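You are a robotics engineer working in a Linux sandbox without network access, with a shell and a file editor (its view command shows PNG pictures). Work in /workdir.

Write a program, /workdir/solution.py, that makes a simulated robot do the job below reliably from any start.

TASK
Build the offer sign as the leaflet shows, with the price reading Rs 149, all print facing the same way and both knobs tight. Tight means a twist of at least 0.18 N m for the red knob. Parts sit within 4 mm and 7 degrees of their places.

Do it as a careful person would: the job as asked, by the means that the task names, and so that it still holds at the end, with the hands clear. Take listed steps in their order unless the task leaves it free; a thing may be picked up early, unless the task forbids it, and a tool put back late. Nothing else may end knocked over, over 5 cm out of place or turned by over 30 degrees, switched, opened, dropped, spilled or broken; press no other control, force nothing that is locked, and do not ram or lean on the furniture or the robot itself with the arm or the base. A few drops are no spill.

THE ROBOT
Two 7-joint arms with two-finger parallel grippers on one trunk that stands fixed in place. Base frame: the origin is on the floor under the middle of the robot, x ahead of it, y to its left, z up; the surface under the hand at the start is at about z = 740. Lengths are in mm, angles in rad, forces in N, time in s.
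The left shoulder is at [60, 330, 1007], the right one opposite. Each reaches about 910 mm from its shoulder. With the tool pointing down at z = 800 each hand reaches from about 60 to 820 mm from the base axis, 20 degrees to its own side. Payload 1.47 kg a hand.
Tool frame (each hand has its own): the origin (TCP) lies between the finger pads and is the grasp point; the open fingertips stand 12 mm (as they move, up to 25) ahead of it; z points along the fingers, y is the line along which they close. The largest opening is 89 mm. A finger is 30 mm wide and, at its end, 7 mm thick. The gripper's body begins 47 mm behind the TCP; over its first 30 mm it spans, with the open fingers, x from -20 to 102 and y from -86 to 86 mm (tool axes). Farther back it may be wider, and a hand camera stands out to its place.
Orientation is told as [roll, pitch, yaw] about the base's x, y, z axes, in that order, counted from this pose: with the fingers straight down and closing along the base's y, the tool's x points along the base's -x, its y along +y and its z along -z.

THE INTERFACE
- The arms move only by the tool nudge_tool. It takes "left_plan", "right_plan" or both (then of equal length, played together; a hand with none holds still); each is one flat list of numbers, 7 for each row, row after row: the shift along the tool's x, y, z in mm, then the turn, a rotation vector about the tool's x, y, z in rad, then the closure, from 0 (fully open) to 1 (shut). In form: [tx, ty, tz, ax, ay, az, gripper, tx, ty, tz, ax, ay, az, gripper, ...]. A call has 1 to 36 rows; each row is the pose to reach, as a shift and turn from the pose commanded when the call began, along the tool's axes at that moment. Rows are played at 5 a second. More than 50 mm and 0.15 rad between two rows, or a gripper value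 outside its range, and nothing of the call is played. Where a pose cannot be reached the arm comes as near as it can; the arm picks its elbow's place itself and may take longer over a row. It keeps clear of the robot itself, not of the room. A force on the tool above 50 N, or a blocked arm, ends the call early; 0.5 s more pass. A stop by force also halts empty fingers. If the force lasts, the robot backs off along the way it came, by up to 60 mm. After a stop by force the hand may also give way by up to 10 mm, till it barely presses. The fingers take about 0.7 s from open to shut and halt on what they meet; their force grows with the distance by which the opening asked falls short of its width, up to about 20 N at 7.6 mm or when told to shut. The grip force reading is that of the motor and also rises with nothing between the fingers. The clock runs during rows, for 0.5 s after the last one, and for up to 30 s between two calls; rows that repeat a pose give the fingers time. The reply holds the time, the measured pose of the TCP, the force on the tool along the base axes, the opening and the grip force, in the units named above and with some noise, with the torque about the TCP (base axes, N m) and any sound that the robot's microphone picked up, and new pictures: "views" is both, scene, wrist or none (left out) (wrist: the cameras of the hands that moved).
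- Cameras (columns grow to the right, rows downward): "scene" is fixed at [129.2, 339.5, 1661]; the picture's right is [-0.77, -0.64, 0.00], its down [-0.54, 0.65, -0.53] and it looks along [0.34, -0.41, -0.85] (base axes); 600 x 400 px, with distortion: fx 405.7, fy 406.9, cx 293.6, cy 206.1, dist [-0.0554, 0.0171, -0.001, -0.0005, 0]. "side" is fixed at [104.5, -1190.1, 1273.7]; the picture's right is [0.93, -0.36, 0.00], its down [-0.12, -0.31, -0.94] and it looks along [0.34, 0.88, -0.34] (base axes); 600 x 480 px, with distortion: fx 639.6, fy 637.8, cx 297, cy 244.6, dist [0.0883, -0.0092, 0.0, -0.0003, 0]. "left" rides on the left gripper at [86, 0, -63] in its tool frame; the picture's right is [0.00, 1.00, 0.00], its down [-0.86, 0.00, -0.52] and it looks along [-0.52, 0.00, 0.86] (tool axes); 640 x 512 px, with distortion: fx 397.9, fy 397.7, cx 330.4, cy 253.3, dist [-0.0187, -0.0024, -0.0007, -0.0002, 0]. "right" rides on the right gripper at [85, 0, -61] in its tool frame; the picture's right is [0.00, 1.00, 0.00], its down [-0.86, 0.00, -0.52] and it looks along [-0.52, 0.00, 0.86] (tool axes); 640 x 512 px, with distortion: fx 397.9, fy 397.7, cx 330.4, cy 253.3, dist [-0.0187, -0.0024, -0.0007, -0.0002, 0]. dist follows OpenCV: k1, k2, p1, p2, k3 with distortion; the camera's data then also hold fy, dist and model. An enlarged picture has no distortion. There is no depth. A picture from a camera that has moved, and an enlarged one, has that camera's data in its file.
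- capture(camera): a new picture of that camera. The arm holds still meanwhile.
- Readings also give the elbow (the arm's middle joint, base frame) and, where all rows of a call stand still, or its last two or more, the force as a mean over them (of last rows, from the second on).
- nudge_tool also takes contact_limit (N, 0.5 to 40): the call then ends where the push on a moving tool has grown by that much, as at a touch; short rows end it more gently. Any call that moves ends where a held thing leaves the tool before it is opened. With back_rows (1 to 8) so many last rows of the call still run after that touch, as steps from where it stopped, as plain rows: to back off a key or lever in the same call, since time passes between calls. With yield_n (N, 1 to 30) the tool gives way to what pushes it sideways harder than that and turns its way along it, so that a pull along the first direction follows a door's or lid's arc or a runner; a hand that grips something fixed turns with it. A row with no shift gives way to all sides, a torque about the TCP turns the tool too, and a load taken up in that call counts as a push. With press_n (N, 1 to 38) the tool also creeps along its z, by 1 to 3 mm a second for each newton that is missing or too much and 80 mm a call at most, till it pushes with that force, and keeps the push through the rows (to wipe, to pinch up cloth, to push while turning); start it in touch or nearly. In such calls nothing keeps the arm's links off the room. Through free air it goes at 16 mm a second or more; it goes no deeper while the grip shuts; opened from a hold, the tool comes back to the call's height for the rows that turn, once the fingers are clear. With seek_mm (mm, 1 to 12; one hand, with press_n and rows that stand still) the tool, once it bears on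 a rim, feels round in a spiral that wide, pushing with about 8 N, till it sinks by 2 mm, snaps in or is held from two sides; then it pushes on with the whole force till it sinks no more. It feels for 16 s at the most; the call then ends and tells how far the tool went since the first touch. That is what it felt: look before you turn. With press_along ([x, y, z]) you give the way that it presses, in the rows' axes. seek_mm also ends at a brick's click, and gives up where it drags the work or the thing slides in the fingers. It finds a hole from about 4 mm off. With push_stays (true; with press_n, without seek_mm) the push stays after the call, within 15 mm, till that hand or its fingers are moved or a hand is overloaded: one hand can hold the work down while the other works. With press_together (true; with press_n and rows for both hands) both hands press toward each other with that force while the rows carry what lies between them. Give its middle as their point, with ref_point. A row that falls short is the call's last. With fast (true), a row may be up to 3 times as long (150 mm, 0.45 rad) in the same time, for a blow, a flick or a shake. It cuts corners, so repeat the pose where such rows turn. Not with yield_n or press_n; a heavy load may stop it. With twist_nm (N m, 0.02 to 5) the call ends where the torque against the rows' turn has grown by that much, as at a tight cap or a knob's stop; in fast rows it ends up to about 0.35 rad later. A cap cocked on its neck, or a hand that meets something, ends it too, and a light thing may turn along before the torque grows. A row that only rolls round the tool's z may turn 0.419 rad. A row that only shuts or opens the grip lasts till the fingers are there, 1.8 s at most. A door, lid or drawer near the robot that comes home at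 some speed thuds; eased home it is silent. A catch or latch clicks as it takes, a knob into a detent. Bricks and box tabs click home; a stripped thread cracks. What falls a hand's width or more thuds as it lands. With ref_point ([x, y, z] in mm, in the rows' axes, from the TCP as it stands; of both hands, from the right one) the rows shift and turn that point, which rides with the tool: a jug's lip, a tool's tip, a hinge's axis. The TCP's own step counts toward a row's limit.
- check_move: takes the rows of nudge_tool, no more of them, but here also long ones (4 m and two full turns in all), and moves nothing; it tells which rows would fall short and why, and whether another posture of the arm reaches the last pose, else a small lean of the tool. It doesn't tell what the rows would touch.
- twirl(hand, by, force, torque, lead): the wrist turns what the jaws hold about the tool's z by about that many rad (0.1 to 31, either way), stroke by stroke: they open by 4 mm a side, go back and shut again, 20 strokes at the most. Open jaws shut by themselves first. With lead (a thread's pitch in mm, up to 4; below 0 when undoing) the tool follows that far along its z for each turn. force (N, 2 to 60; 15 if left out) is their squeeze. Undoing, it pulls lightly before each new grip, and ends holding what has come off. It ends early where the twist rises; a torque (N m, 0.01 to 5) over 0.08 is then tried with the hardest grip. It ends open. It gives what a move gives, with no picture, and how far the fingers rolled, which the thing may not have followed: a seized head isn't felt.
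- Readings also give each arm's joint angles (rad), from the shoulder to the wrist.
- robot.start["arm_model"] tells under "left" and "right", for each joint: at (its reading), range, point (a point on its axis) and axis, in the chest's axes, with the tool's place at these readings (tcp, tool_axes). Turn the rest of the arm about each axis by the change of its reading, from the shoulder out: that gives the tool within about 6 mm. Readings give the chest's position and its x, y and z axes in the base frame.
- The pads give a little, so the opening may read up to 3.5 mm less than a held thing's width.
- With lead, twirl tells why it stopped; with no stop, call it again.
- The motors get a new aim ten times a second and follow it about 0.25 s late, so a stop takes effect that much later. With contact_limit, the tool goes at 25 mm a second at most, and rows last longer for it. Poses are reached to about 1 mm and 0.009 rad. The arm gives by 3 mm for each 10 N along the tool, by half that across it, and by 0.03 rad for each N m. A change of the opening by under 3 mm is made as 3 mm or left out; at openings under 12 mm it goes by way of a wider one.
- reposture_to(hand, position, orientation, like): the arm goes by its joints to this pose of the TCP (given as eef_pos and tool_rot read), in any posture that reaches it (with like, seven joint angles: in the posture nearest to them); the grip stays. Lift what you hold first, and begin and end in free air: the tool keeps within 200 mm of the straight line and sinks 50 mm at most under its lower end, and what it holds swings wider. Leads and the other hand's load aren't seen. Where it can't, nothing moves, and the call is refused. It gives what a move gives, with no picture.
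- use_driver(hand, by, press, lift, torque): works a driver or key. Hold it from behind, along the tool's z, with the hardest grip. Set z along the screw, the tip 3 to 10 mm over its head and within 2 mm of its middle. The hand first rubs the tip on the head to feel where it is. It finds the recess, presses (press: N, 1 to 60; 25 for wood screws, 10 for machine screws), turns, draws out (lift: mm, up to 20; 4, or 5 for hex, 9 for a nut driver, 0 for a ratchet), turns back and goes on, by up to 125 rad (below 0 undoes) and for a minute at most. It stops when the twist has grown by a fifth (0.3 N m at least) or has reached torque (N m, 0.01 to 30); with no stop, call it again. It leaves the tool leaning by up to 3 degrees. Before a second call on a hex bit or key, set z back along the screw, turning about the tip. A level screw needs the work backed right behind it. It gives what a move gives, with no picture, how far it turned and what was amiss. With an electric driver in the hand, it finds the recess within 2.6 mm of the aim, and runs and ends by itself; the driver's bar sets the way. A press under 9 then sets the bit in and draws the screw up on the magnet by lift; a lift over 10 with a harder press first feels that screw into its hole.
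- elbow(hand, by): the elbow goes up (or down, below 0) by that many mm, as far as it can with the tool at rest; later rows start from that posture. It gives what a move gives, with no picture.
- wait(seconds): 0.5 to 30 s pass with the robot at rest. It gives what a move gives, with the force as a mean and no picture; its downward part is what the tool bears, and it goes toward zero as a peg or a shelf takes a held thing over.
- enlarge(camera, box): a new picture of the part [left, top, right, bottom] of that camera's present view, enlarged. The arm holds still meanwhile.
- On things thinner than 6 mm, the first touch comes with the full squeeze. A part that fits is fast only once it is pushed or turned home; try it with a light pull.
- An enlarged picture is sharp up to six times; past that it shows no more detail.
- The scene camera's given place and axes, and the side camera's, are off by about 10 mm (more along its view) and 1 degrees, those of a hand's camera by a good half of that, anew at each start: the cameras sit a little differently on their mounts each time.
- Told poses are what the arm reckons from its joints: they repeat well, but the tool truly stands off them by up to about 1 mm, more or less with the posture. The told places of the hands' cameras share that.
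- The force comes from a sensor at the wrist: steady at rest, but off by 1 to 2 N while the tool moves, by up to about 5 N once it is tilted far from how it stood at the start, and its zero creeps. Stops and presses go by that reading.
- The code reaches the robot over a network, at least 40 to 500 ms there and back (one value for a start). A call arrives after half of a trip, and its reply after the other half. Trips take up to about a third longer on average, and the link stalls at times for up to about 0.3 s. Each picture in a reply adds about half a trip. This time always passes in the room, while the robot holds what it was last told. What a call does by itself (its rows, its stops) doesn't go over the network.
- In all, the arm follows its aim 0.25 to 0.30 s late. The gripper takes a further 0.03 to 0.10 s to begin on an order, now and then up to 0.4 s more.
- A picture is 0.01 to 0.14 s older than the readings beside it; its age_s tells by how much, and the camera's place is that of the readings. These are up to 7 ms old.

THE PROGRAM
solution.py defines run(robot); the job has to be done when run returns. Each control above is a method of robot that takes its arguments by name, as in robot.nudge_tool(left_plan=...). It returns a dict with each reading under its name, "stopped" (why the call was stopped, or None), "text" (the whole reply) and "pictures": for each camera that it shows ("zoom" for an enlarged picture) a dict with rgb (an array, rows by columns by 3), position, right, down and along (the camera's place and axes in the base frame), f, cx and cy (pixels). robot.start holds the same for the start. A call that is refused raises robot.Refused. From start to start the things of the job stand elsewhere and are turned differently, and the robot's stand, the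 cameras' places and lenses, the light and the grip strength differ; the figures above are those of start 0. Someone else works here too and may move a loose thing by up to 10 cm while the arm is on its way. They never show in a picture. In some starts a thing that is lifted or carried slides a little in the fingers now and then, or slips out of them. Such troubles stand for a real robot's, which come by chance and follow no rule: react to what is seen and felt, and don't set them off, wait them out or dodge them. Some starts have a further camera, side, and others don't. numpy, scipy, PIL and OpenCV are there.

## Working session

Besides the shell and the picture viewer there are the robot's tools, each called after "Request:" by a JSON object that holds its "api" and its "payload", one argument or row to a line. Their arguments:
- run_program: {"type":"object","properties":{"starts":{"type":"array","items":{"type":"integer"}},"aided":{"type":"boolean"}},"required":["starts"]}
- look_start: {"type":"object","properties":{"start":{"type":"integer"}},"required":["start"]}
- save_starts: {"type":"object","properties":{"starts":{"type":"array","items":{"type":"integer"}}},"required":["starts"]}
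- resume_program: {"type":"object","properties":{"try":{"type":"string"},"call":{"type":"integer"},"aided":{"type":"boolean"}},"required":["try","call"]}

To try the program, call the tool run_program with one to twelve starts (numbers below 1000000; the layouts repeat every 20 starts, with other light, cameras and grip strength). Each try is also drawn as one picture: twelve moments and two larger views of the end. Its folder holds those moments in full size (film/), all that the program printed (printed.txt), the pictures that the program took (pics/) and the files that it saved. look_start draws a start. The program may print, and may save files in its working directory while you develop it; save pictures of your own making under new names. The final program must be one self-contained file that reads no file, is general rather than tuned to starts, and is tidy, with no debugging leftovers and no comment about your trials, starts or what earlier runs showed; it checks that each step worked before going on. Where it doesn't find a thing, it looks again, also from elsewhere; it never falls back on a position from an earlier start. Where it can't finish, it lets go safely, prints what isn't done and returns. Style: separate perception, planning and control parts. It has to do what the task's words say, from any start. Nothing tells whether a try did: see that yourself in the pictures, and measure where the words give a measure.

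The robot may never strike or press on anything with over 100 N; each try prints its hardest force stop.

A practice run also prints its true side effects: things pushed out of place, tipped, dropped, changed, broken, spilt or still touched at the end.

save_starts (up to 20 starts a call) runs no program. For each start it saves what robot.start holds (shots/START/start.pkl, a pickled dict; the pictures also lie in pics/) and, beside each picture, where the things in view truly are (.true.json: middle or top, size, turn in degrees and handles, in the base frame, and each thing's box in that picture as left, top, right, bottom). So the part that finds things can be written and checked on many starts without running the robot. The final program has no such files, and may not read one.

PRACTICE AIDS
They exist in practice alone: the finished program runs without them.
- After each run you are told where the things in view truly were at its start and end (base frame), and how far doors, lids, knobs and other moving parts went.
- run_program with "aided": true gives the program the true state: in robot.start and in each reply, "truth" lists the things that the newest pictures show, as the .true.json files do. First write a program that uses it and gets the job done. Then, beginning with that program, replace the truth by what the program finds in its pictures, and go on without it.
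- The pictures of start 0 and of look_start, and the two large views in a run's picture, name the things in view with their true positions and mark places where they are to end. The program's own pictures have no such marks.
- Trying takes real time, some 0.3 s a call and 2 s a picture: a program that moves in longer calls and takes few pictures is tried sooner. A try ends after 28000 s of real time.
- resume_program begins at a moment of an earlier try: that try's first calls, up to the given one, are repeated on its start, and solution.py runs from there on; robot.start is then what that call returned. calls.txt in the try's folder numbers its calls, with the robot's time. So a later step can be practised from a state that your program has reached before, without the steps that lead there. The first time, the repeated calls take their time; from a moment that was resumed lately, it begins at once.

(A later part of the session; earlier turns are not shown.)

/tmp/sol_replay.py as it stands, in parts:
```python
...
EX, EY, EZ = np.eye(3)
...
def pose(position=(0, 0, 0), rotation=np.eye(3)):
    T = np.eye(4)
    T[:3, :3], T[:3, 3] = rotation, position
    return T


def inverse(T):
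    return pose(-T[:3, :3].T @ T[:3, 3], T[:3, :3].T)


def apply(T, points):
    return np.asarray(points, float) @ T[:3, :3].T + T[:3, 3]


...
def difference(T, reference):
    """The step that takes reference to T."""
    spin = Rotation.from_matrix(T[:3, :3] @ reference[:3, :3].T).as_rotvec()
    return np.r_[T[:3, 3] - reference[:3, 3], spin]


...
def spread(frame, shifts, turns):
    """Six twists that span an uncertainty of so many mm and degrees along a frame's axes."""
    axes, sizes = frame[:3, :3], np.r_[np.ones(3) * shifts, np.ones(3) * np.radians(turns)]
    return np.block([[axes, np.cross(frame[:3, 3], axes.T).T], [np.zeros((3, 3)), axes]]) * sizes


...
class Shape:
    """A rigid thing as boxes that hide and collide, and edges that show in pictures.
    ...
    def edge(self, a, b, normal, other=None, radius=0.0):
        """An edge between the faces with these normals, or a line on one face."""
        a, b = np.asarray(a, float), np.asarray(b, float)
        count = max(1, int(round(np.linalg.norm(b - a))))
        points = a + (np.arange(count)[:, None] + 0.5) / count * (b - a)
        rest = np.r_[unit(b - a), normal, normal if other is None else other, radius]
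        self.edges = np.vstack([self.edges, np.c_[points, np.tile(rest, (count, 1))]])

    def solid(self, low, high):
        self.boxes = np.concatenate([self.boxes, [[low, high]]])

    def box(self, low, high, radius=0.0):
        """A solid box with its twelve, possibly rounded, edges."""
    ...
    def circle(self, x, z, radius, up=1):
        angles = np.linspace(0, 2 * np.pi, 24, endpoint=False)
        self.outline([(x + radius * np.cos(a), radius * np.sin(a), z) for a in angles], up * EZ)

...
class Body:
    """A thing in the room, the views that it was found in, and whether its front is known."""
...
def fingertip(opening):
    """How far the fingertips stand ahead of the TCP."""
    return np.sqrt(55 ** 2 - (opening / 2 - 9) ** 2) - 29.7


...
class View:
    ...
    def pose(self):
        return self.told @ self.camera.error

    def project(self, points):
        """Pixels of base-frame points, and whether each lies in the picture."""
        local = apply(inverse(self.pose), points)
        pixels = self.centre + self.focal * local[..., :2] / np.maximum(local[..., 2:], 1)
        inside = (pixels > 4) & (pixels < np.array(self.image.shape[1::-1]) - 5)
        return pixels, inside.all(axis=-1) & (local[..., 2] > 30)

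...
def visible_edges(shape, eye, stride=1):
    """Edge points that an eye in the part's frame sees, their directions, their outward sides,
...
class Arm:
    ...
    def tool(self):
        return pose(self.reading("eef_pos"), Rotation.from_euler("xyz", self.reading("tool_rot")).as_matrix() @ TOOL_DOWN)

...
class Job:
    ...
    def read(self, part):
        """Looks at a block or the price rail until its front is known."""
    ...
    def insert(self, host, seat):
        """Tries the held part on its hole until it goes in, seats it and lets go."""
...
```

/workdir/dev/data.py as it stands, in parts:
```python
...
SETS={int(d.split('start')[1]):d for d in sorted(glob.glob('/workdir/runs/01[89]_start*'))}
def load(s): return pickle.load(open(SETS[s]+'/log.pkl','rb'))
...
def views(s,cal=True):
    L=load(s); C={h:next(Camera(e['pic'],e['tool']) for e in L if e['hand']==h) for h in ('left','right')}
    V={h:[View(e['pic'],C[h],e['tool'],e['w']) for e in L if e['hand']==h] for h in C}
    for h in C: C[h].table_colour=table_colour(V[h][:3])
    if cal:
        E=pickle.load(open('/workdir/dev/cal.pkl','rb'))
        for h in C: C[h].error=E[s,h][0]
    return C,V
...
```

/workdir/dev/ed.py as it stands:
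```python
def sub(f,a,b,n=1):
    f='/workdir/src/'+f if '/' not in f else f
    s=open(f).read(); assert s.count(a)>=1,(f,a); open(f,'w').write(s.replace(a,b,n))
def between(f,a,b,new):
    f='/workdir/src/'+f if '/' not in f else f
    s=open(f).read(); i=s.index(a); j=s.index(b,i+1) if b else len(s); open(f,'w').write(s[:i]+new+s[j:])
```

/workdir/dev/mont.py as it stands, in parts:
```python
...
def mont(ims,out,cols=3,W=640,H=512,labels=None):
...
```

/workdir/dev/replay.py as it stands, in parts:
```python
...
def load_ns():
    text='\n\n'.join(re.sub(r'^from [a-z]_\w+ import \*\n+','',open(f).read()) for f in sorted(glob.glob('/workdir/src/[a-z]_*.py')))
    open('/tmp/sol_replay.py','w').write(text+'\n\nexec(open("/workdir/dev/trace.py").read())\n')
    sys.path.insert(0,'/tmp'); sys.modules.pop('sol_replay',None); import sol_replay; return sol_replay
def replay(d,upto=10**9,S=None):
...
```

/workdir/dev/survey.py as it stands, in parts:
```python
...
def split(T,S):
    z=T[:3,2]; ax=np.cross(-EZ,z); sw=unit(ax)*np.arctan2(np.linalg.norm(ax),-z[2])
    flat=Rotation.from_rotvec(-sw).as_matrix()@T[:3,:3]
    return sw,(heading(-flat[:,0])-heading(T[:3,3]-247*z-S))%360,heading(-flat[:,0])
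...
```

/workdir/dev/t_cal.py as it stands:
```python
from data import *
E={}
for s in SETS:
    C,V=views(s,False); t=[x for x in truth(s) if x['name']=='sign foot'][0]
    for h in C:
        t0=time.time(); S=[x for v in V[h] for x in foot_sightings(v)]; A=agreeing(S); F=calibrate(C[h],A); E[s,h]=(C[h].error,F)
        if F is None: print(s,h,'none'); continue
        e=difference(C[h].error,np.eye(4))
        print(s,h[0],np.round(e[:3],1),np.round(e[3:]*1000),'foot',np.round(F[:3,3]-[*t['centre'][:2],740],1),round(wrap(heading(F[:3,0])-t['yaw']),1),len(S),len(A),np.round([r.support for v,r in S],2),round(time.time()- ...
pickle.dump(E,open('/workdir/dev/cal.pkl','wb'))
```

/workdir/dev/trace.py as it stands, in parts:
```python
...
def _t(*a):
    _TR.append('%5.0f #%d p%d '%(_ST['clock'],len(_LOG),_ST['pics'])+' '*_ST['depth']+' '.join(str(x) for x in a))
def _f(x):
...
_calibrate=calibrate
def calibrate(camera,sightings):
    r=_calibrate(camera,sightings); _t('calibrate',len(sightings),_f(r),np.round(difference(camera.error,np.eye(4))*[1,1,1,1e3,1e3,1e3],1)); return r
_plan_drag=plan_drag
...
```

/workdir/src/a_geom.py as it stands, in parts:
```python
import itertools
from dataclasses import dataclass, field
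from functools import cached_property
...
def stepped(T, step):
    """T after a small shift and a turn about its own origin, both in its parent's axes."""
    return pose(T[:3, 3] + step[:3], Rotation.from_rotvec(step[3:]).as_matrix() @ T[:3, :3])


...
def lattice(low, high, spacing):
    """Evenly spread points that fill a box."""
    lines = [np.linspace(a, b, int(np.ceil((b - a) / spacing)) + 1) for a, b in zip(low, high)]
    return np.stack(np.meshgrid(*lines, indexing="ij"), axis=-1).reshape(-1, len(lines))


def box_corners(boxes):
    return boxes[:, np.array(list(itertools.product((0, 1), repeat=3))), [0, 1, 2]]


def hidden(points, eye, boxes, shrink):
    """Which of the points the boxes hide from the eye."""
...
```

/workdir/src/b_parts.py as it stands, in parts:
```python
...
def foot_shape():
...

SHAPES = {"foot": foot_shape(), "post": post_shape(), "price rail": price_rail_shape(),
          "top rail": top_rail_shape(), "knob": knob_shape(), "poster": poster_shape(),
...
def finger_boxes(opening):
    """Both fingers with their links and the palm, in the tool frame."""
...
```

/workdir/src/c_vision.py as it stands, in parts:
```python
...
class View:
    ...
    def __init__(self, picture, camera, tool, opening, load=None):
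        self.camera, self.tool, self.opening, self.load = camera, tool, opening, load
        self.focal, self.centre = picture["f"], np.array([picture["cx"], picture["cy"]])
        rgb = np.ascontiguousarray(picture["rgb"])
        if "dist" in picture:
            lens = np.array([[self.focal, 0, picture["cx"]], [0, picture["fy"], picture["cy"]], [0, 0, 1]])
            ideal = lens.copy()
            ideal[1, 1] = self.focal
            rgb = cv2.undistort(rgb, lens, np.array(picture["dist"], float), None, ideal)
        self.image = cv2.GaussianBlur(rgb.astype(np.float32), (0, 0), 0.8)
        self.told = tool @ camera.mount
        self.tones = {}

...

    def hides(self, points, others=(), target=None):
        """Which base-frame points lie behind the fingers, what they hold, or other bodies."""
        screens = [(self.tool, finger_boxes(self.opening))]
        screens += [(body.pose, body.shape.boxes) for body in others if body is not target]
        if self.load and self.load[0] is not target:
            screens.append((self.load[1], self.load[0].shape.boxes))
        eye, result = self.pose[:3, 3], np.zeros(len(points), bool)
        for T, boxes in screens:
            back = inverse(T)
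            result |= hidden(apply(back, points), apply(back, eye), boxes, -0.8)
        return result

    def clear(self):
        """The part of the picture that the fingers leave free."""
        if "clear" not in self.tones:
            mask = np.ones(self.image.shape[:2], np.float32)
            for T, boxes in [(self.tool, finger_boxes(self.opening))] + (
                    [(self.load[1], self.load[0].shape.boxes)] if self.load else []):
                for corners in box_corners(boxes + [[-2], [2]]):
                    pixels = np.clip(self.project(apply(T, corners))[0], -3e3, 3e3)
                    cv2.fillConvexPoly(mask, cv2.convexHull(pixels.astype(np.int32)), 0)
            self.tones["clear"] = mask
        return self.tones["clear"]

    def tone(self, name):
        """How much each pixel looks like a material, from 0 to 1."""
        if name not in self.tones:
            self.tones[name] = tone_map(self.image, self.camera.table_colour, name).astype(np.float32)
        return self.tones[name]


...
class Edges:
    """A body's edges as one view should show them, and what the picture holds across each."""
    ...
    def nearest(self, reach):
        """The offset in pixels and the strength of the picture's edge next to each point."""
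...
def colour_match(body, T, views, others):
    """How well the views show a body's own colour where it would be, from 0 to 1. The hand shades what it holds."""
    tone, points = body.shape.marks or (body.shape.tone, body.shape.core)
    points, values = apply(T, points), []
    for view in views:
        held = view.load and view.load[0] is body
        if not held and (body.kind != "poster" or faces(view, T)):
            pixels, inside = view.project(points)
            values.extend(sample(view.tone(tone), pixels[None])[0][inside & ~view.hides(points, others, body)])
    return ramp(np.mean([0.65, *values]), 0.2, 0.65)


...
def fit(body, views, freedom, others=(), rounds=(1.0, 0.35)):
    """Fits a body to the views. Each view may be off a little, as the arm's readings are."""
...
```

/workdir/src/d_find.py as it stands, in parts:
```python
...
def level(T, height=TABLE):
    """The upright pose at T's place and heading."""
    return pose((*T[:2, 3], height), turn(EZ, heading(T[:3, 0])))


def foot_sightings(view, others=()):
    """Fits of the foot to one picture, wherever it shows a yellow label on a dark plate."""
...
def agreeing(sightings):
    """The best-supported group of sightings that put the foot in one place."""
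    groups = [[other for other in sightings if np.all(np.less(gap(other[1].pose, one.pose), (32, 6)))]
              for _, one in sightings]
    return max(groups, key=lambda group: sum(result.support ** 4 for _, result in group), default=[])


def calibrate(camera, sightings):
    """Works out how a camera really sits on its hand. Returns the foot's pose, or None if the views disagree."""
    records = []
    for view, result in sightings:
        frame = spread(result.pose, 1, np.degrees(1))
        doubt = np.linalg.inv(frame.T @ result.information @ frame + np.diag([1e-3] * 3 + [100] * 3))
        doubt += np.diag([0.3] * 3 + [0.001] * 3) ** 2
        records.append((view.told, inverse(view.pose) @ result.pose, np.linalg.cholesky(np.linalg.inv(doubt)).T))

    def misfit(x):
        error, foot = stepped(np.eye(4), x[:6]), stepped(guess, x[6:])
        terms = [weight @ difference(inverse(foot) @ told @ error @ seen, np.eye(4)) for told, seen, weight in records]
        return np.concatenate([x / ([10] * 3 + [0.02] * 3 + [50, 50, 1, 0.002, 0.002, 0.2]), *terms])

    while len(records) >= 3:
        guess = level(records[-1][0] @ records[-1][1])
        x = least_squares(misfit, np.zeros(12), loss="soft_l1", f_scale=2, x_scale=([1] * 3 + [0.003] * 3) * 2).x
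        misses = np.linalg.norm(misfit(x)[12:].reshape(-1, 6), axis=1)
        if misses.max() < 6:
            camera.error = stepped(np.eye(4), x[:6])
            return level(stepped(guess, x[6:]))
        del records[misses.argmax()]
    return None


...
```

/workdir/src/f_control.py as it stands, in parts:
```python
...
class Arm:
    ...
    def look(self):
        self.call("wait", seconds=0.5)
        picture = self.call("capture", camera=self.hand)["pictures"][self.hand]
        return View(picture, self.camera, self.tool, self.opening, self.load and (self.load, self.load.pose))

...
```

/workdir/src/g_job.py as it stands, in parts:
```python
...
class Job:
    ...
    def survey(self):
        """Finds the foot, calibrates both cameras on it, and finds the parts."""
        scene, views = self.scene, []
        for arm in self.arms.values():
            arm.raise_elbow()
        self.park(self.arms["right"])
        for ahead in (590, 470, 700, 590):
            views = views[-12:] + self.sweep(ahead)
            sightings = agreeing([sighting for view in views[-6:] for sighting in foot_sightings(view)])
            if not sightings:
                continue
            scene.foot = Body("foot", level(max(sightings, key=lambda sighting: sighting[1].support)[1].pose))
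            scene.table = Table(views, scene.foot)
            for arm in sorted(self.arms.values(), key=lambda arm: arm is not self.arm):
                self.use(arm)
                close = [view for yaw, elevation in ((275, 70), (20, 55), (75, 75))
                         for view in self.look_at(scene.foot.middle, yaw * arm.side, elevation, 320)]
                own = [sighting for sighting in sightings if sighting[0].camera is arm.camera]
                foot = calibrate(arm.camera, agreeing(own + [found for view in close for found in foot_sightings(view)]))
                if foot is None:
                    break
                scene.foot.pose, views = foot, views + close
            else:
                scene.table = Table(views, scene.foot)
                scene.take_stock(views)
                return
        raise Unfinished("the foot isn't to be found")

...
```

View /tmp/m.png

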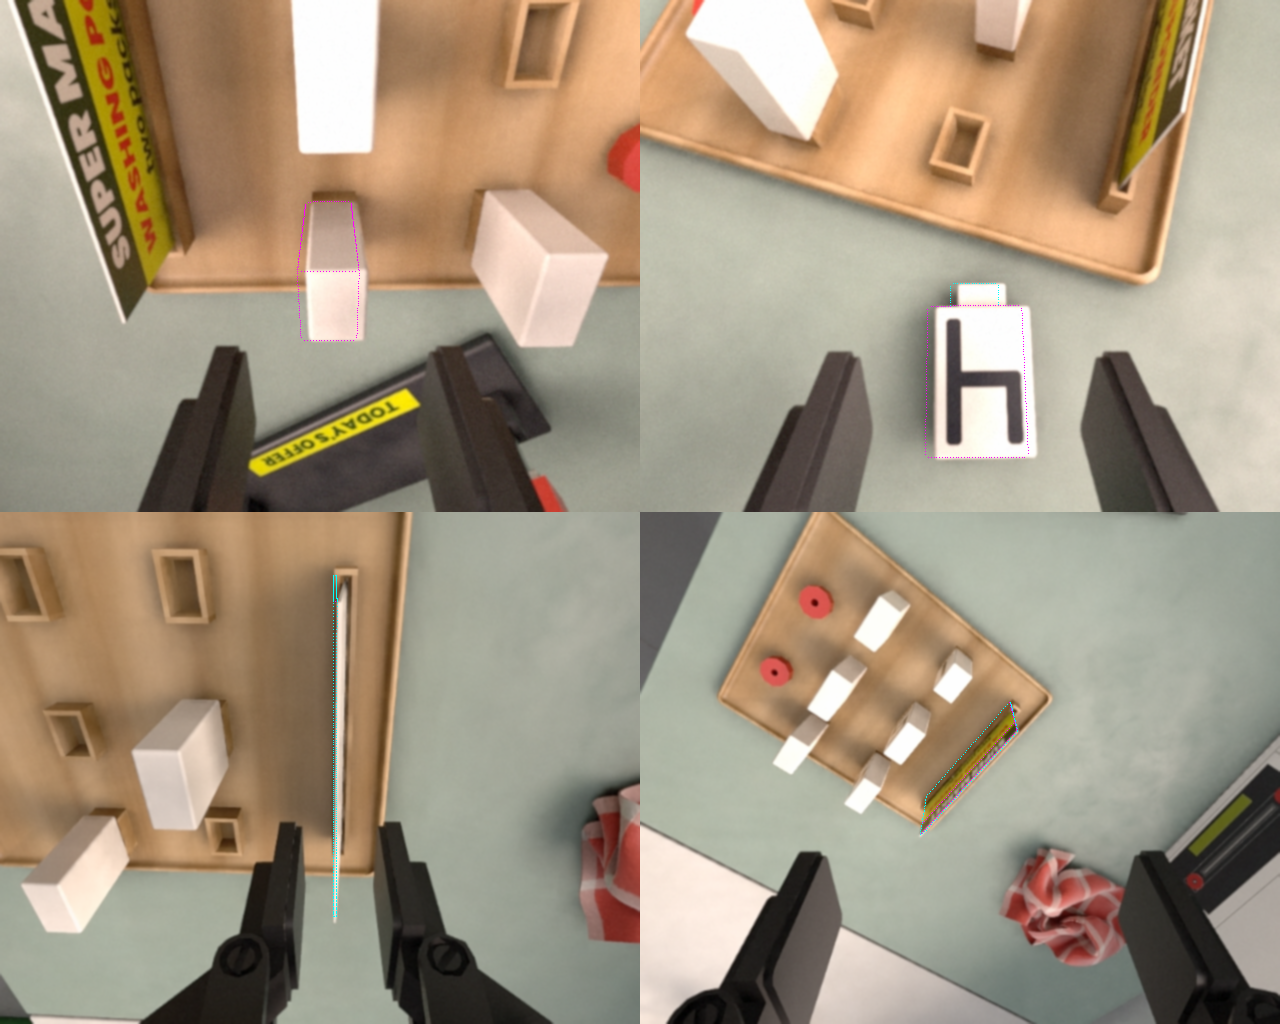

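```bash
cd /workdir; export OMP_NUM_THREADS=1; cd dev; python t_cal.py | cut -c1-110; cat > /tmp/t5.py <<'EOF'
import sys; sys.path.insert(0,'/workdir/dev')
from data import *; from mont import *
ims=[]
for s,h,k in ((21,'left',0),(26,'right',3)):
    C,V=views(s); v=V[h][k]; print(v.opening)
    sh=Shape(None)
    half,tip=v.opening/2,fingertip(v.opening)
    for sg in (1,-1): sh.box((-15,min(sg*half,sg*(half+7)),tip-40),(15,max(sg*half,sg*(half+7)),tip))
    b=Body('x',v.tool,sh); op=v.opening; v.opening=300; 
    im=(255*(v.image/255.)**0.5).astype(np.uint8); im=cv2.resize(im,None,fx=3,fy=3,interpolation=cv2.INTER_CUBIC)
    p,_,_,_=visible_edges(sh,apply(inverse(v.tool),v.pose[:3,3])); px=v.project(apply(v.tool,p))[0]
    for q in px: cv2.circle(im,(int(q[0]*3+1),int(q[1]*3+1)),1,(255,0,255),-1)
    ims+= [im[3*320:,3*60:3*260],im[3*320:,3*410:3*610]]
mont(ims,'/tmp/m.png',2,600,576)
EOF
python /tmp/t5.py
```

```text
21 l [-2.   3.7  8.9] [ 5.  7. -3.] foot [0.5 0.9 0. ] 0.2 4 4 [0.76 0.91 0.85 0.89] 1.4
21 r [ 1.  -2.5 -3.6] [-10.  11.  -9.] foot [0.3 0.7 0. ] 0.1 5 5 [0.79 0.78 0.82 0.87 0.91] 1.5
22 l [-0.3  2.6 -3.7] [ 4.  2. -8.] foot [-0.4  0.1  0. ] -0.0 6 6 [0.8  0.66 0.74 0.92 0.79 0.91] 1.6
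22 r [-0.2  3.7  1.7] [-1. -1. -6.] foot [-2.   0.4  0. ] 0.3 5 5 [0.81 0.71 0.92 0.77 0.91] 1.6
25 l [-0.9 -4.7 -3.7] [ -3.   1. -11.] foot [ 0.2 -0.1  0. ] -0.1 4 4 [0.85 0.89 0.86 0.91] 1.5
25 r [-0.8  1.9 -6.8] [-1. -6. -6.] foot [-0.2 -0.1  0. ] -0.0 4 4 [0.85 0.92 0.87 0.87] 1.6
26 l [-4.7  3.8 11. ] [-4. -0. -0.] foot [-0.9  0.1  0. ] -0.4 5 5 [0.79 0.8  0.86 0.86 0.81] 1.6
26 r [-1.1 -5.6  2.6] [ 3.  7. -1.] foot [ 0.2 -0.7  0. ] -0.3 5 5 [0.81 0.69 0.87 0.8  0.79] 1.4
27 l [-1.3 -1.  -4.6] [-2.  1. -2.] foot [0.6 0.5 0. ] 0.2 5 5 [0.87 0.84 0.89 0.89 0.9 ] 1.9
27 r [-4.4 -2.6 -8.9] [12.  6. -7.] foot [-0.8  0.7  0. ] 0.2 6 6 [0.77 0.88 0.73 0.92 0.85 0.8 ] 1.9
28 l [ 1.4 -2.3 -8.9] [ 5. -6. -3.] foot [ 0.1 -0.5  0. ] -0.6 4 4 [0.87 0.9  0.88 0.83] 1.7
28 r [ 1.7 -3.1 -1.5] [-4. -6.  1.] foot [ 0.7 -1.   0. ] -0.7 4 4 [0.75 0.84 0.88 0.78] 1.7
30 l [5.  1.1 0.3] [  2. -11.   5.] foot [-0.  -0.1  0. ] -0.3 4 4 [0.9  0.88 0.89 0.89] 1.6
30 r [0.  5.8 6.7] [-11.   1.  -5.] foot [ 0.6 -0.9  0. ] -0.2 4 4 [0.85 0.8  0.84 0.77] 1.8
31 l [ 1.8  0.4 11.4] [-1.  3. -3.] foot [-0.6 -1.2  0. ] -0.7 4 4 [0.84 0.89 0.82 0.82] 2.0
31 r [-4.3 -3.8  6. ] [-5.  9. -4.] foot [ 0.4 -0.7  0. ] -0.4 4 4 [0.86 0.88 0.75 0.82] 1.6
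32 l [-1.5 -1.  -2.7] [-6.  8.  5.] foot [-0.1  0.2  0. ] -0.3 4 4 [0.82 0.92 0.89 0.85] 1.7
32 r [-0.8 -4.9  1. ] [-5.  2.  4.] foot [-0.3  0.5  0. ] -0.0 6 6 [0.84 0.79 0.85 0.9  0.88 0.83] 2.0
33 l [-0.8  2.  -0.4] [-3. -9. -2.] foot [ 0.2 -0.7  0. ] 0.1 4 4 [0.79 0.81 0.84 0.9 ] 1.7
33 r [-4.1  1.4 -7. ] [  2.  -8. -10.] foot [-0.2 -0.2  0. ] 0.1 4 4 [0.82 0.91 0.87 0.84] 1.9
34 l [2.5 4.8 3.6] [  1.  -1. -15.] foot [-0.  -0.6  0. ] 0.2 6 6 [0.82 0.83 0.74 0.91 0.88 0.92] 1.9
34 r [-2.3  0.3 -3.9] [ -7.   7. -13.] foot [ 1.  -0.6  0. ] 0.2 5 5 [0.8  0.73 0.86 0.81 0.87] 1.8
35 l [-3.1 -1.7 -5.7] [-5. -3.  1.] foot [-1.1  0.5  0. ] -0.4 6 6 [0.82 0.81 0.78 0.87 0.73 0.79] 2.0
35 r [-6.4  1.1  7.4] [-14.  -7.   4.] foot [-0.5  0.7  0. ] -0.5 4 4 [0.73 0.82 0.77 0.75] 1.6
37 l [-0.3  4.   3.1] [ 0. -1. -2.] foot [-0.5  0.7  0. ] -0.3 6 6 [0.77 0.7  0.75 0.81 0.84 0.75] 1.4
37 r [ 1.2 -0.3 -0.2] [-14.   2.  -4.] foot [-0.4  0.   0. ] -0.4 4 4 [0.85 0.9  0.82 0.82] 1.2
39 l [-1.1 -0.9  9.6] [-5.  0.  6.] foot [ 1.  -0.1  0. ] -0.4 5 5 [0.83 0.84 0.84 0.85 0.87] 1.3
39 r [ 1.6  3.7 -4.3] [-12.   4.  -7.] foot [-0.   0.2  0. ] -0.3 5 5 [0.83 0.67 0.91 0.84 0.75] 1.2
0.0
88.7
```

View /tmp/m.png

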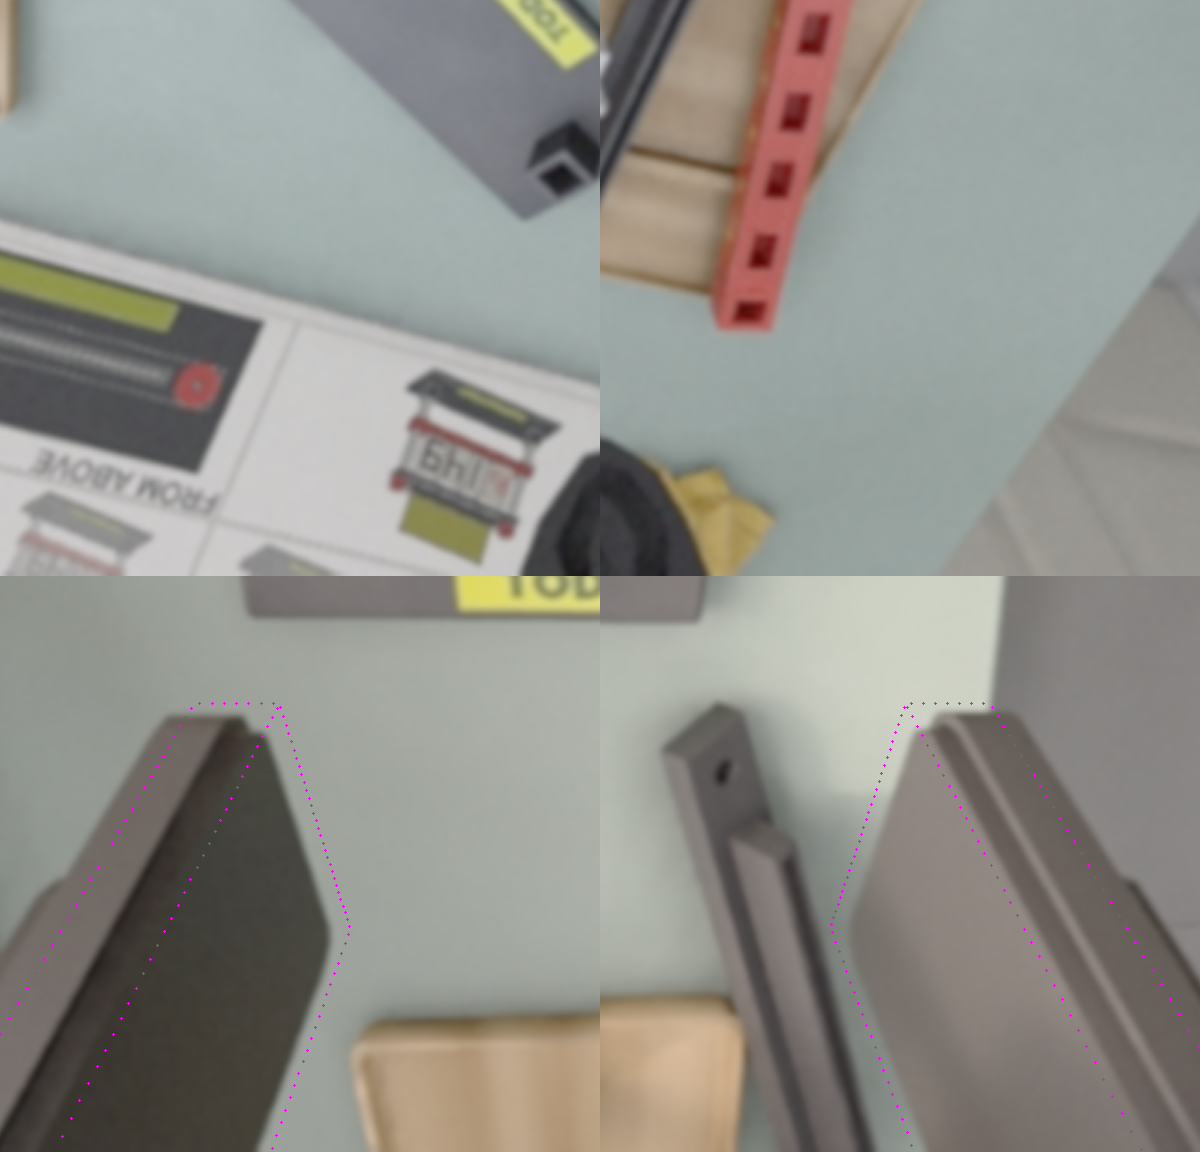

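```bash
cd /workdir; export OMP_NUM_THREADS=1; cat > dev/t_jaw.py <<'EOF'
from data import *
import copy
def jaws(y1,z1,y0,z0):
    sh=Shape(None); sh.solid((-1,-1,-1),(1,1,1)); sh.marks=('black',np.zeros((0,3)))
    for s in (1,-1):
        sh.edge((15,s*y1,z1-8),(15,s*y1,z1-1),EX,s*EY)
        sh.edge((15,s*(y1-4.5),z1),(15,s*(y1-1),z1),EX,EZ)
        sh.edge((13,s*y0,z0),(-12,s*y0,z0),-s*EY,EZ)
        sh.edge((-14,s*y0,z0-2),(-14,s*y0,z0-22),-s*EY,-EX)
    return sh
P=np.array([52.5,11.5,45.5,10.5]); D=[]
for s in SETS:
    C,V=views(s)
    for h in C:
        vs=[v for v in V[h] if v.opening>88]; v=copy.copy(vs[0]); v.image=np.mean([u.image for u in vs],0); v.hides=lambda p,*a:np.zeros(len(p),bool); v.tones={'black':np.zeros((9,9),np.float32)}
        D.append((s,h,v))
import c_vision; c_vision.colour_match=lambda *a:1
for it in range(3):
    out=[]
    for s,h,v in D:
        b=Body('jaws',v.tool,jaws(*P)); r=fit(b,[v],spread(v.tool,2,0.4))
        e=Edges(v,b,r.pose,(),1); m,st=e.nearest(4); px=e.pixels+m[:,None]*e.normals
        def res(q):
            e2=Edges(v,Body('jaws',v.tool,jaws(*q[:4])),v.tool@pose((0,q[4],0)),(),1)
            return ((px-e2.pixels)*e.normals).sum(1)*st
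        q=least_squares(res,np.r_[P,0],loss='soft_l1',diff_step=1e-4,x_scale=1,method='trf',max_nfev=8) if 0 else None
        r0=res(np.r_[P,0]); J=np.array([(res(np.r_[P,0]+0.05*d)-r0)/0.05 for d in np.eye(5)]).T
        q=np.r_[P,0]-np.linalg.lstsq(J,r0,rcond=None)[0]; out.append(np.r_[q,r.shares[0],np.abs(m).mean(),difference(inverse(v.tool)@r.pose,np.eye(4))[:3]])
    out=np.array(out); P=np.median(out[:,:4],0); print(np.round(P,2),np.round(out.mean(0),2),np.round(out.std(0),2))
print(np.round(out[:,5:].T,1))
EOF
cd dev; python t_jaw.py
```

```text
Traceback (most recent call last):
  File "/workdir/dev/t_jaw.py", line 27, in <module>
    r0=res(np.r_[P,0]); J=np.array([(res(np.r_[P,0]+0.05*d)-r0)/0.05 for d in np.eye(5)]).T
  File "/workdir/dev/t_jaw.py", line 25, in res
    return ((px-e2.pixels)*e.normals).sum(1)*st
             ~~^~~~~~~~~~
ValueError: operands could not be broadcast together with shapes (109,2) (110,2) 
```

```bash
cd /workdir/dev; export OMP_NUM_THREADS=1; python - <<'EOF'
s=open('t_jaw.py').read()
s=s.replace("(-14,s*y0,z0-22)","(-14,s*y0,z0-14)").replace("sh.edge((15,s*(y1-4.5),z1),(15,s*(y1-1),z1)","sh.edge((15,s*(y1-4),z1),(15,s*(y1-1),z1)")
s=s.replace("            return ((px-e2.pixels)","            if len(e2)!=len(e): return np.zeros(len(e))\n            return ((px-e2.pixels)")
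open('t_jaw.py','w').write(s)
EOF
python t_jaw.py
```

```text
[51.78 11.05 44.59 10.67] [51.39 10.96 44.57 10.46  0.18  0.85  0.5  -1.93  0.19  1.44] [1.15 0.93 0.2  0.83 0.35 0.01 0.12 0.43 0.36 0.82]
[52.55 11.05 44.59 10.68] [52.61 10.96 44.57 10.47  0.18  0.85  0.53  0.03  0.17 -0.16] [0.35 0.93 0.19 0.84 0.36 0.01 0.08 0.42 0.35 0.74]
[52.57 11.05 44.59 10.67] [52.62 10.96 44.57 10.47  0.18  0.99  0.15  0.05  0.18 -0.17] [0.35 0.93 0.19 0.84 0.36 0.02 0.07 0.43 0.36 0.75]
[[ 0.9  1.   1.   1.   1.   1.   1.   1.   1.   1.   1.   1.   1.   1.   1.   1.   1.   1.   1.   1.   1.   1.   1.   1.   1.   1.   1.   1. ]
 [ 0.4  0.2  0.2  0.1  0.1  0.2  0.3  0.1  0.1  0.1  0.1  0.1  0.1  0.2  0.2  0.2  0.1  0.1  0.1  0.1  0.2  0.1  0.1  0.2  0.1  0.1  0.2  0.1]
 [-0.3 -0.2 -0.1 -0.5  0.2  0.3  0.4  0.8  0.4 -0.1  0.4 -0.3  0.3 -0.4  0.7 -0.3  0.4  0.5 -0.2  0.8  0.3 -0.3 -1.  -0.5  0.3 -0.2  0.2 -0.1]
 [ 0.4  0.1 -0.4 -0.2  0.9 -0.7  0.  -0.1  0.2  0.4 -0.2  0.1  0.1  1.1  0.4  0.6 -0.1  0.1  0.3  0.3  0.2 -0.1  0.4  0.5  0.   0.   0.2  0.3]
 [-1.4  0.4  0.4  0.1  0.4  0.8 -2.  -0.4  0.3 -0.4 -0.2 -0.5 -0.  -0.5 -1.  -0.6  0.7  0.3 -0.5  0.4  0.5  1.2  0.7 -0.7 -1.6 -0.4  0.1 -0.7]]
```

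```bash
cd /workdir; export OMP_NUM_THREADS=1; python - <<'EOF'
import sys; sys.path.insert(0,'dev')
from ed import *
sub('a_geom.py','import itertools\n','import copy\nimport itertools\n')
sub('b_parts.py','''SHAPES = {"foot": foot_shape(),''','''def jaws_shape():
    """The outline of the open fingers as the hand's camera sees it, in the tool frame."""
    shape = Shape(None)
    shape.solid((-1, -1, -1), (1, 1, 1))
    for side in (1, -1):
        shape.edge((15, 52.6 * side, 3), (15, 52.6 * side, 10), EX, side * EY)
        shape.edge((15, 48.6 * side, 11), (15, 51.6 * side, 11), EX, EZ)
        shape.edge((13, 44.6 * side, 10.55), (-12, 44.6 * side, 10.55), -side * EY, EZ)
        shape.edge((-14, 44.6 * side, 8.5), (-14, 44.6 * side, -3.5), -side * EY, -EX)
    shape.marks = "black", lattice((0, -48, 0), (0, 48, 0), 96)
    return shape


SHAPES = {"jaws": jaws_shape(), "foot": foot_shape(),''')
sub('c_vision.py','''        self.camera, self.tool, self.opening, self.load = camera, tool, opening, load
''','''        self.camera, self.tool, self.load = camera, tool, load
        self.screens = [(None, tool, finger_boxes(opening))] + ([(load, load.pose, load.shape.boxes)] if load else [])
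''')
between('c_vision.py','        screens = [(self.tool, finger_boxes(self.opening))]\n        screens +=','    def tone(self, name):','''        eye, result = self.pose[:3, 3], np.zeros(len(points), bool)
        for body, T, boxes in self.screens + [(body, body.pose, body.shape.boxes) for body in others]:
            if body is not target:
                back = inverse(T)
                result |= hidden(apply(back, points), apply(back, eye), boxes, -0.8)
        return result

    def clear(self):
        """The part of the picture that the fingers and their load leave free."""
        if "clear" not in self.tones:
            mask = np.ones(self.image.shape[:2], np.float32)
            for _, T, boxes in self.screens:
                for corners in box_corners(boxes + [[-2], [2]]):
                    pixels = np.clip(self.project(apply(T, corners))[0], -3e3, 3e3)
                    cv2.fillConvexPoly(mask, cv2.convexHull(pixels.astype(np.int32)), 0)
            self.tones["clear"] = mask
        return self.tones["clear"]

''')
sub('c_vision.py','def hides(self, points, others=(), target=None):','def hides(self, points, others, target):')
sub('c_vision.py','''        held = view.load and view.load[0] is body
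        if not held and (body''','''        if view.load is not body and (body''')
sub('f_control.py','self.opening, self.load and (self.load, self.load.pose))','self.opening, self.load)')
between('d_find.py','def calibrate(camera, sightings):','# =====','''def jaw_sighting(views):
    """A fit of the open fingers, which stay sharp in the mean of one camera's pictures."""
    view = copy.copy(views[0])
    view.image, view.screens = np.mean([other.image for other in views], axis=0), []
    return view, fit(Body("jaws", view.tool), [view], spread(view.tool, 5, 0.5), rounds=(1.0, 0.6, 0.25))


def calibrate(camera, sightings, views):
    """Works out how a camera really sits on its hand, from sightings of the foot and of its own fingers.

    Returns the foot's pose, or None if the views disagree.
    """
    def record(view, result):
        frame = spread(result.pose, 1, np.degrees(1))
        doubt = np.linalg.inv(frame.T @ result.information @ frame + np.diag([1e-3] * 3 + [100] * 3))
        doubt += np.diag([0.3] * 3 + [0.001] * 3) ** 2
        return view, inverse(view.pose) @ result.pose, np.linalg.cholesky(np.linalg.inv(doubt)).T

    def miss(x, anchor, view, seen, weight):
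        return weight @ difference(inverse(anchor) @ view.told @ stepped(np.eye(4), x[:6]) @ seen, np.eye(4))

    def misfit(x):
        return np.concatenate([*(miss(x, stepped(guess, x[6:]), *entry) for entry in records),
                               *(miss(x, entry[0].tool, *entry) for entry in jaws),
                               x / ([10] * 3 + [0.02] * 3 + [50, 50, 1, 0.002, 0.002, 0.2])])

    records = [record(*sighting) for sighting in sightings]
    jaws = [record(view, result) for view, result in [jaw_sighting(views)] if result.shares[0] > 0.85]
    while len(records) >= 3:
        guess = level(records[-1][0].told @ records[-1][1])
        x = least_squares(misfit, np.zeros(12), loss="soft_l1", f_scale=2, x_scale=([1] * 3 + [0.003] * 3) * 2).x
        misses = np.linalg.norm(misfit(x).reshape(-1, 6), axis=1)[:len(records)]
        if misses.max() < 6:
            camera.error = stepped(np.eye(4), x[:6])
            return level(stepped(guess, x[6:]))
        del records[misses.argmax()]
    return None


''')
sub('g_job.py','''                foot = calibrate(arm.camera, agreeing(own + [found for view in close for found in foot_sightings(view)]))
''','''                own += [found for view in close for found in foot_sightings(view)]
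                foot = calibrate(arm.camera, agreeing(own), [view for view in views + close if view.camera is arm.camera])
''')
sub('dev/trace.py','''def calibrate(camera,sightings):
    r=_calibrate(camera,sightings); _t('calibrate',len(sightings),_f(r),''','''def calibrate(camera,sightings,views):
    r=_calibrate(camera,sightings,views); j=jaw_sighting(views); _t('calibrate',len(sightings),_f(r),'jaws %.2f'%j[1].shares[0],np.round(difference(inverse(j[0].tool)@j[1].pose,np.eye(4))[:3],1),''')
sub('dev/t_cal.py','F=calibrate(C[h],A);','O=[v for v in V[h] if v.screens[0][2][0,0,1]>44]; j0=jaw_sighting(O)[1].shares[0]; F=calibrate(C[h],A,O); j=jaw_sighting(O);')
sub('dev/t_cal.py',"np.round([r.support for v,r in S],2),round(time.time()-t0,1))","round(j0,2),np.round(difference(inverse(j[0].tool)@j[1].pose,np.eye(4))[:3],1))")
EOF
cd dev; python t_cal.py | cut -c1-110; cd ..; grep calibrate runs/022_start10/trace.txt; cat > /tmp/t6.py <<'EOF'
import sys; sys.path.insert(0,'/workdir/dev')
from replay import *
S=replay(sys.argv[1],int(sys.argv[2])); print('\n'.join(l[:170] for l in S._TR if any(k in l for k in sys.argv[3].split(','))))
EOF
python /tmp/t6.py 022_start10 260 "calibrate,follow 1,follow Rs,follow 4"
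```

```text
21 l [-2.2  2.6  9.6] [3. 7. 0.] foot [0.5 0.8 0. ] 0.1 4 4 0.92 [-0.   0.2 -0.3]
21 r [ 1.  -2.3 -4. ] [-10.  11.  -8.] foot [0.3 0.7 0. ] 0.0 5 5 0.95 [-0.2  0.1  0.1]
22 l [ 0.   2.8 -4.1] [ 4.  1. -8.] foot [-0.5  0.2  0. ] -0.0 6 6 0.99 [-0.  -0.2  0.2]
22 r [-0.2  3.7  1.7] [-1. -1. -6.] foot [-2.   0.4  0. ] 0.3 5 5 0.71 [-0.6 -0.2  0.2]
25 l [-1.7 -4.2 -4.1] [ -2.   3. -10.] foot [ 0.2 -0.1  0. ] -0.0 4 4 1.0 [-0.   0.3  0.1]
25 r [-0.2  2.5 -7.4] [ 0. -8. -7.] foot [-0.2 -0.1  0. ] 0.0 4 4 1.0 [ 0.1 -0.3  0.2]
26 l [-4.7  3.2 12.4] [-4. -0. -1.] foot [-0.8  0.1  0. ] -0.4 5 5 0.97 [ 0.1  0.  -0.5]
26 r [-0.9 -5.2  3. ] [4. 7. 0.] foot [ 0.3 -0.7  0. ] -0.4 5 5 1.0 [ 0.3 -0.1 -0.1]
27 l [-1.4 -0.7 -4.8] [-1.  2. -1.] foot [0.6 0.5 0. ] 0.2 5 5 1.0 [0.2 0.1 0.1]
27 r [-4.6 -2.8 -8.7] [11.  6. -6.] foot [-0.7  0.7  0. ] 0.1 6 6 1.0 [-0.1  0.2 -0. ]
28 l [ 1.6 -2.1 -8.7] [ 6. -6. -3.] foot [ 0.1 -0.5  0. ] -0.6 4 4 1.0 [ 0.1 -0.1  0. ]
28 r [ 1.3 -3.6 -1.3] [-5. -5. -2.] foot [ 0.7 -1.   0. ] -0.6 4 4 1.0 [-0.2 -0.  -0.1]
30 l [4.6 1.4 0.3] [  3. -10.   1.] foot [ 0.1 -0.1  0. ] -0.1 4 4 1.0 [ 0. -0. -0.]
30 r [-0.9  5.3  6.9] [-12.   3.  -4.] foot [ 0.6 -1.   0. ] -0.2 4 4 1.0 [-0.2  0.5 -0.1]
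31 l [ 1.8  0.4 11.4] [-1.  3. -3.] foot [-0.6 -1.2  0. ] -0.7 4 4 0.53 [ 0.6  0.4 -0.8]
31 r [-4.7 -4.2  6.2] [-6. 10. -3.] foot [ 0.4 -0.7  0. ] -0.5 4 4 1.0 [-0.2  0.3 -0.2]
32 l [-1.6 -0.2 -3.1] [-4.  9.  3.] foot [-0.   0.2  0. ] -0.2 4 4 1.0 [ 0.1 -0.   0.2]
32 r [-0.9 -4.4  0.8] [-4.  2.  5.] foot [-0.3  0.5  0. ] -0.1 6 6 1.0 [0.2 0.1 0.1]
33 l [-0.7  1.6 -0.2] [-4. -9.  2.] foot [ 0.1 -0.6  0. ] -0.1 4 4 1.0 [-0.1  0.2 -0.1]
33 r [-3.9  2.2 -7.2] [ 4. -9. -6.] foot [-0.1 -0.2  0. ] -0.2 4 4 1.0 [0.3 0.2 0.2]
34 l [2.3 5.2 3.2] [  2.  -0. -15.] foot [ 0.  -0.6  0. ] 0.2 6 6 1.0 [0.2 0.1 0.2]
34 r [-2.2  0.7 -4.9] [ -7.   7. -13.] foot [ 0.9 -0.6  0. ] 0.2 5 5 1.0 [-0.2 -0.   0.3]
35 l [-3.4 -2.  -6.6] [-7. -2. -0.] foot [-1.1  0.5  0. ] -0.3 6 6 1.0 [-0.5  0.2  0.2]
35 r [-7.   0.3  7.7] [-16.  -6.   1.] foot [-0.6  0.7  0. ] -0.3 4 4 1.0 [-0.2  0.3 -0.2]
37 l [-0.3  3.5  4.2] [ 0. -1. -1.] foot [-0.4  0.7  0. ] -0.3 6 6 1.0 [ 0.1  0.  -0.3]
37 r [ 1.1 -0.6 -0.1] [-15.   2.  -4.] foot [-0.4  0.   0. ] -0.4 4 4 1.0 [-0.1  0.  -0.1]
39 l [-1.3 -0.7  9.4] [-4.  0.  5.] foot [ 1.  -0.1  0. ] -0.3 5 5 0.99 [0.1 0.1 0. ]
39 r [ 1.4  3.3 -3.9] [-12.   5.  -8.] foot [-0.   0.2  0. ] -0.3 5 5 1.0 [-0.1  0.1 -0.1]
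   66 #35 p9  calibrate 4 [509.24, -53.5, 740.0] [-1.1 -4.3 11.6  1.6 -1.  12.4]
   92 #47 p12  calibrate 4 [509.65, -52.72, 740.0] [-1.8  3.4  1.4 -8.4  8.4  2.9]
diverged at 132 wait nudge_tool
   66 #35 p9  calibrate 4 [509.24, -53.5, 740.0] jaws 1.00 [ 0.   1.1 -1.1] [-1.1 -4.3 11.6  1.6 -1.  12.4]
   92 #47 p12  calibrate 4 [509.66, -52.75, 740.0] jaws 1.00 [0.1 0.2 0.1] [-2.1  3.8  1.3 -7.5  9.2  2.7]
```

```bash
cd /workdir; ls; wc -l src/*.py; ls runs | tail -8
```

```text
build.py
dev
pics
runs
shots
solution.py
src
start0
  202 src/a_geom.py
  171 src/b_parts.py
  360 src/c_vision.py
  358 src/d_find.py
  357 src/e_plan.py
  133 src/f_control.py
  490 src/g_job.py
 2071 total
020_start5
021_start0
021_start10
021_start2
021_start5
022_start0
022_start10
022_start5
```

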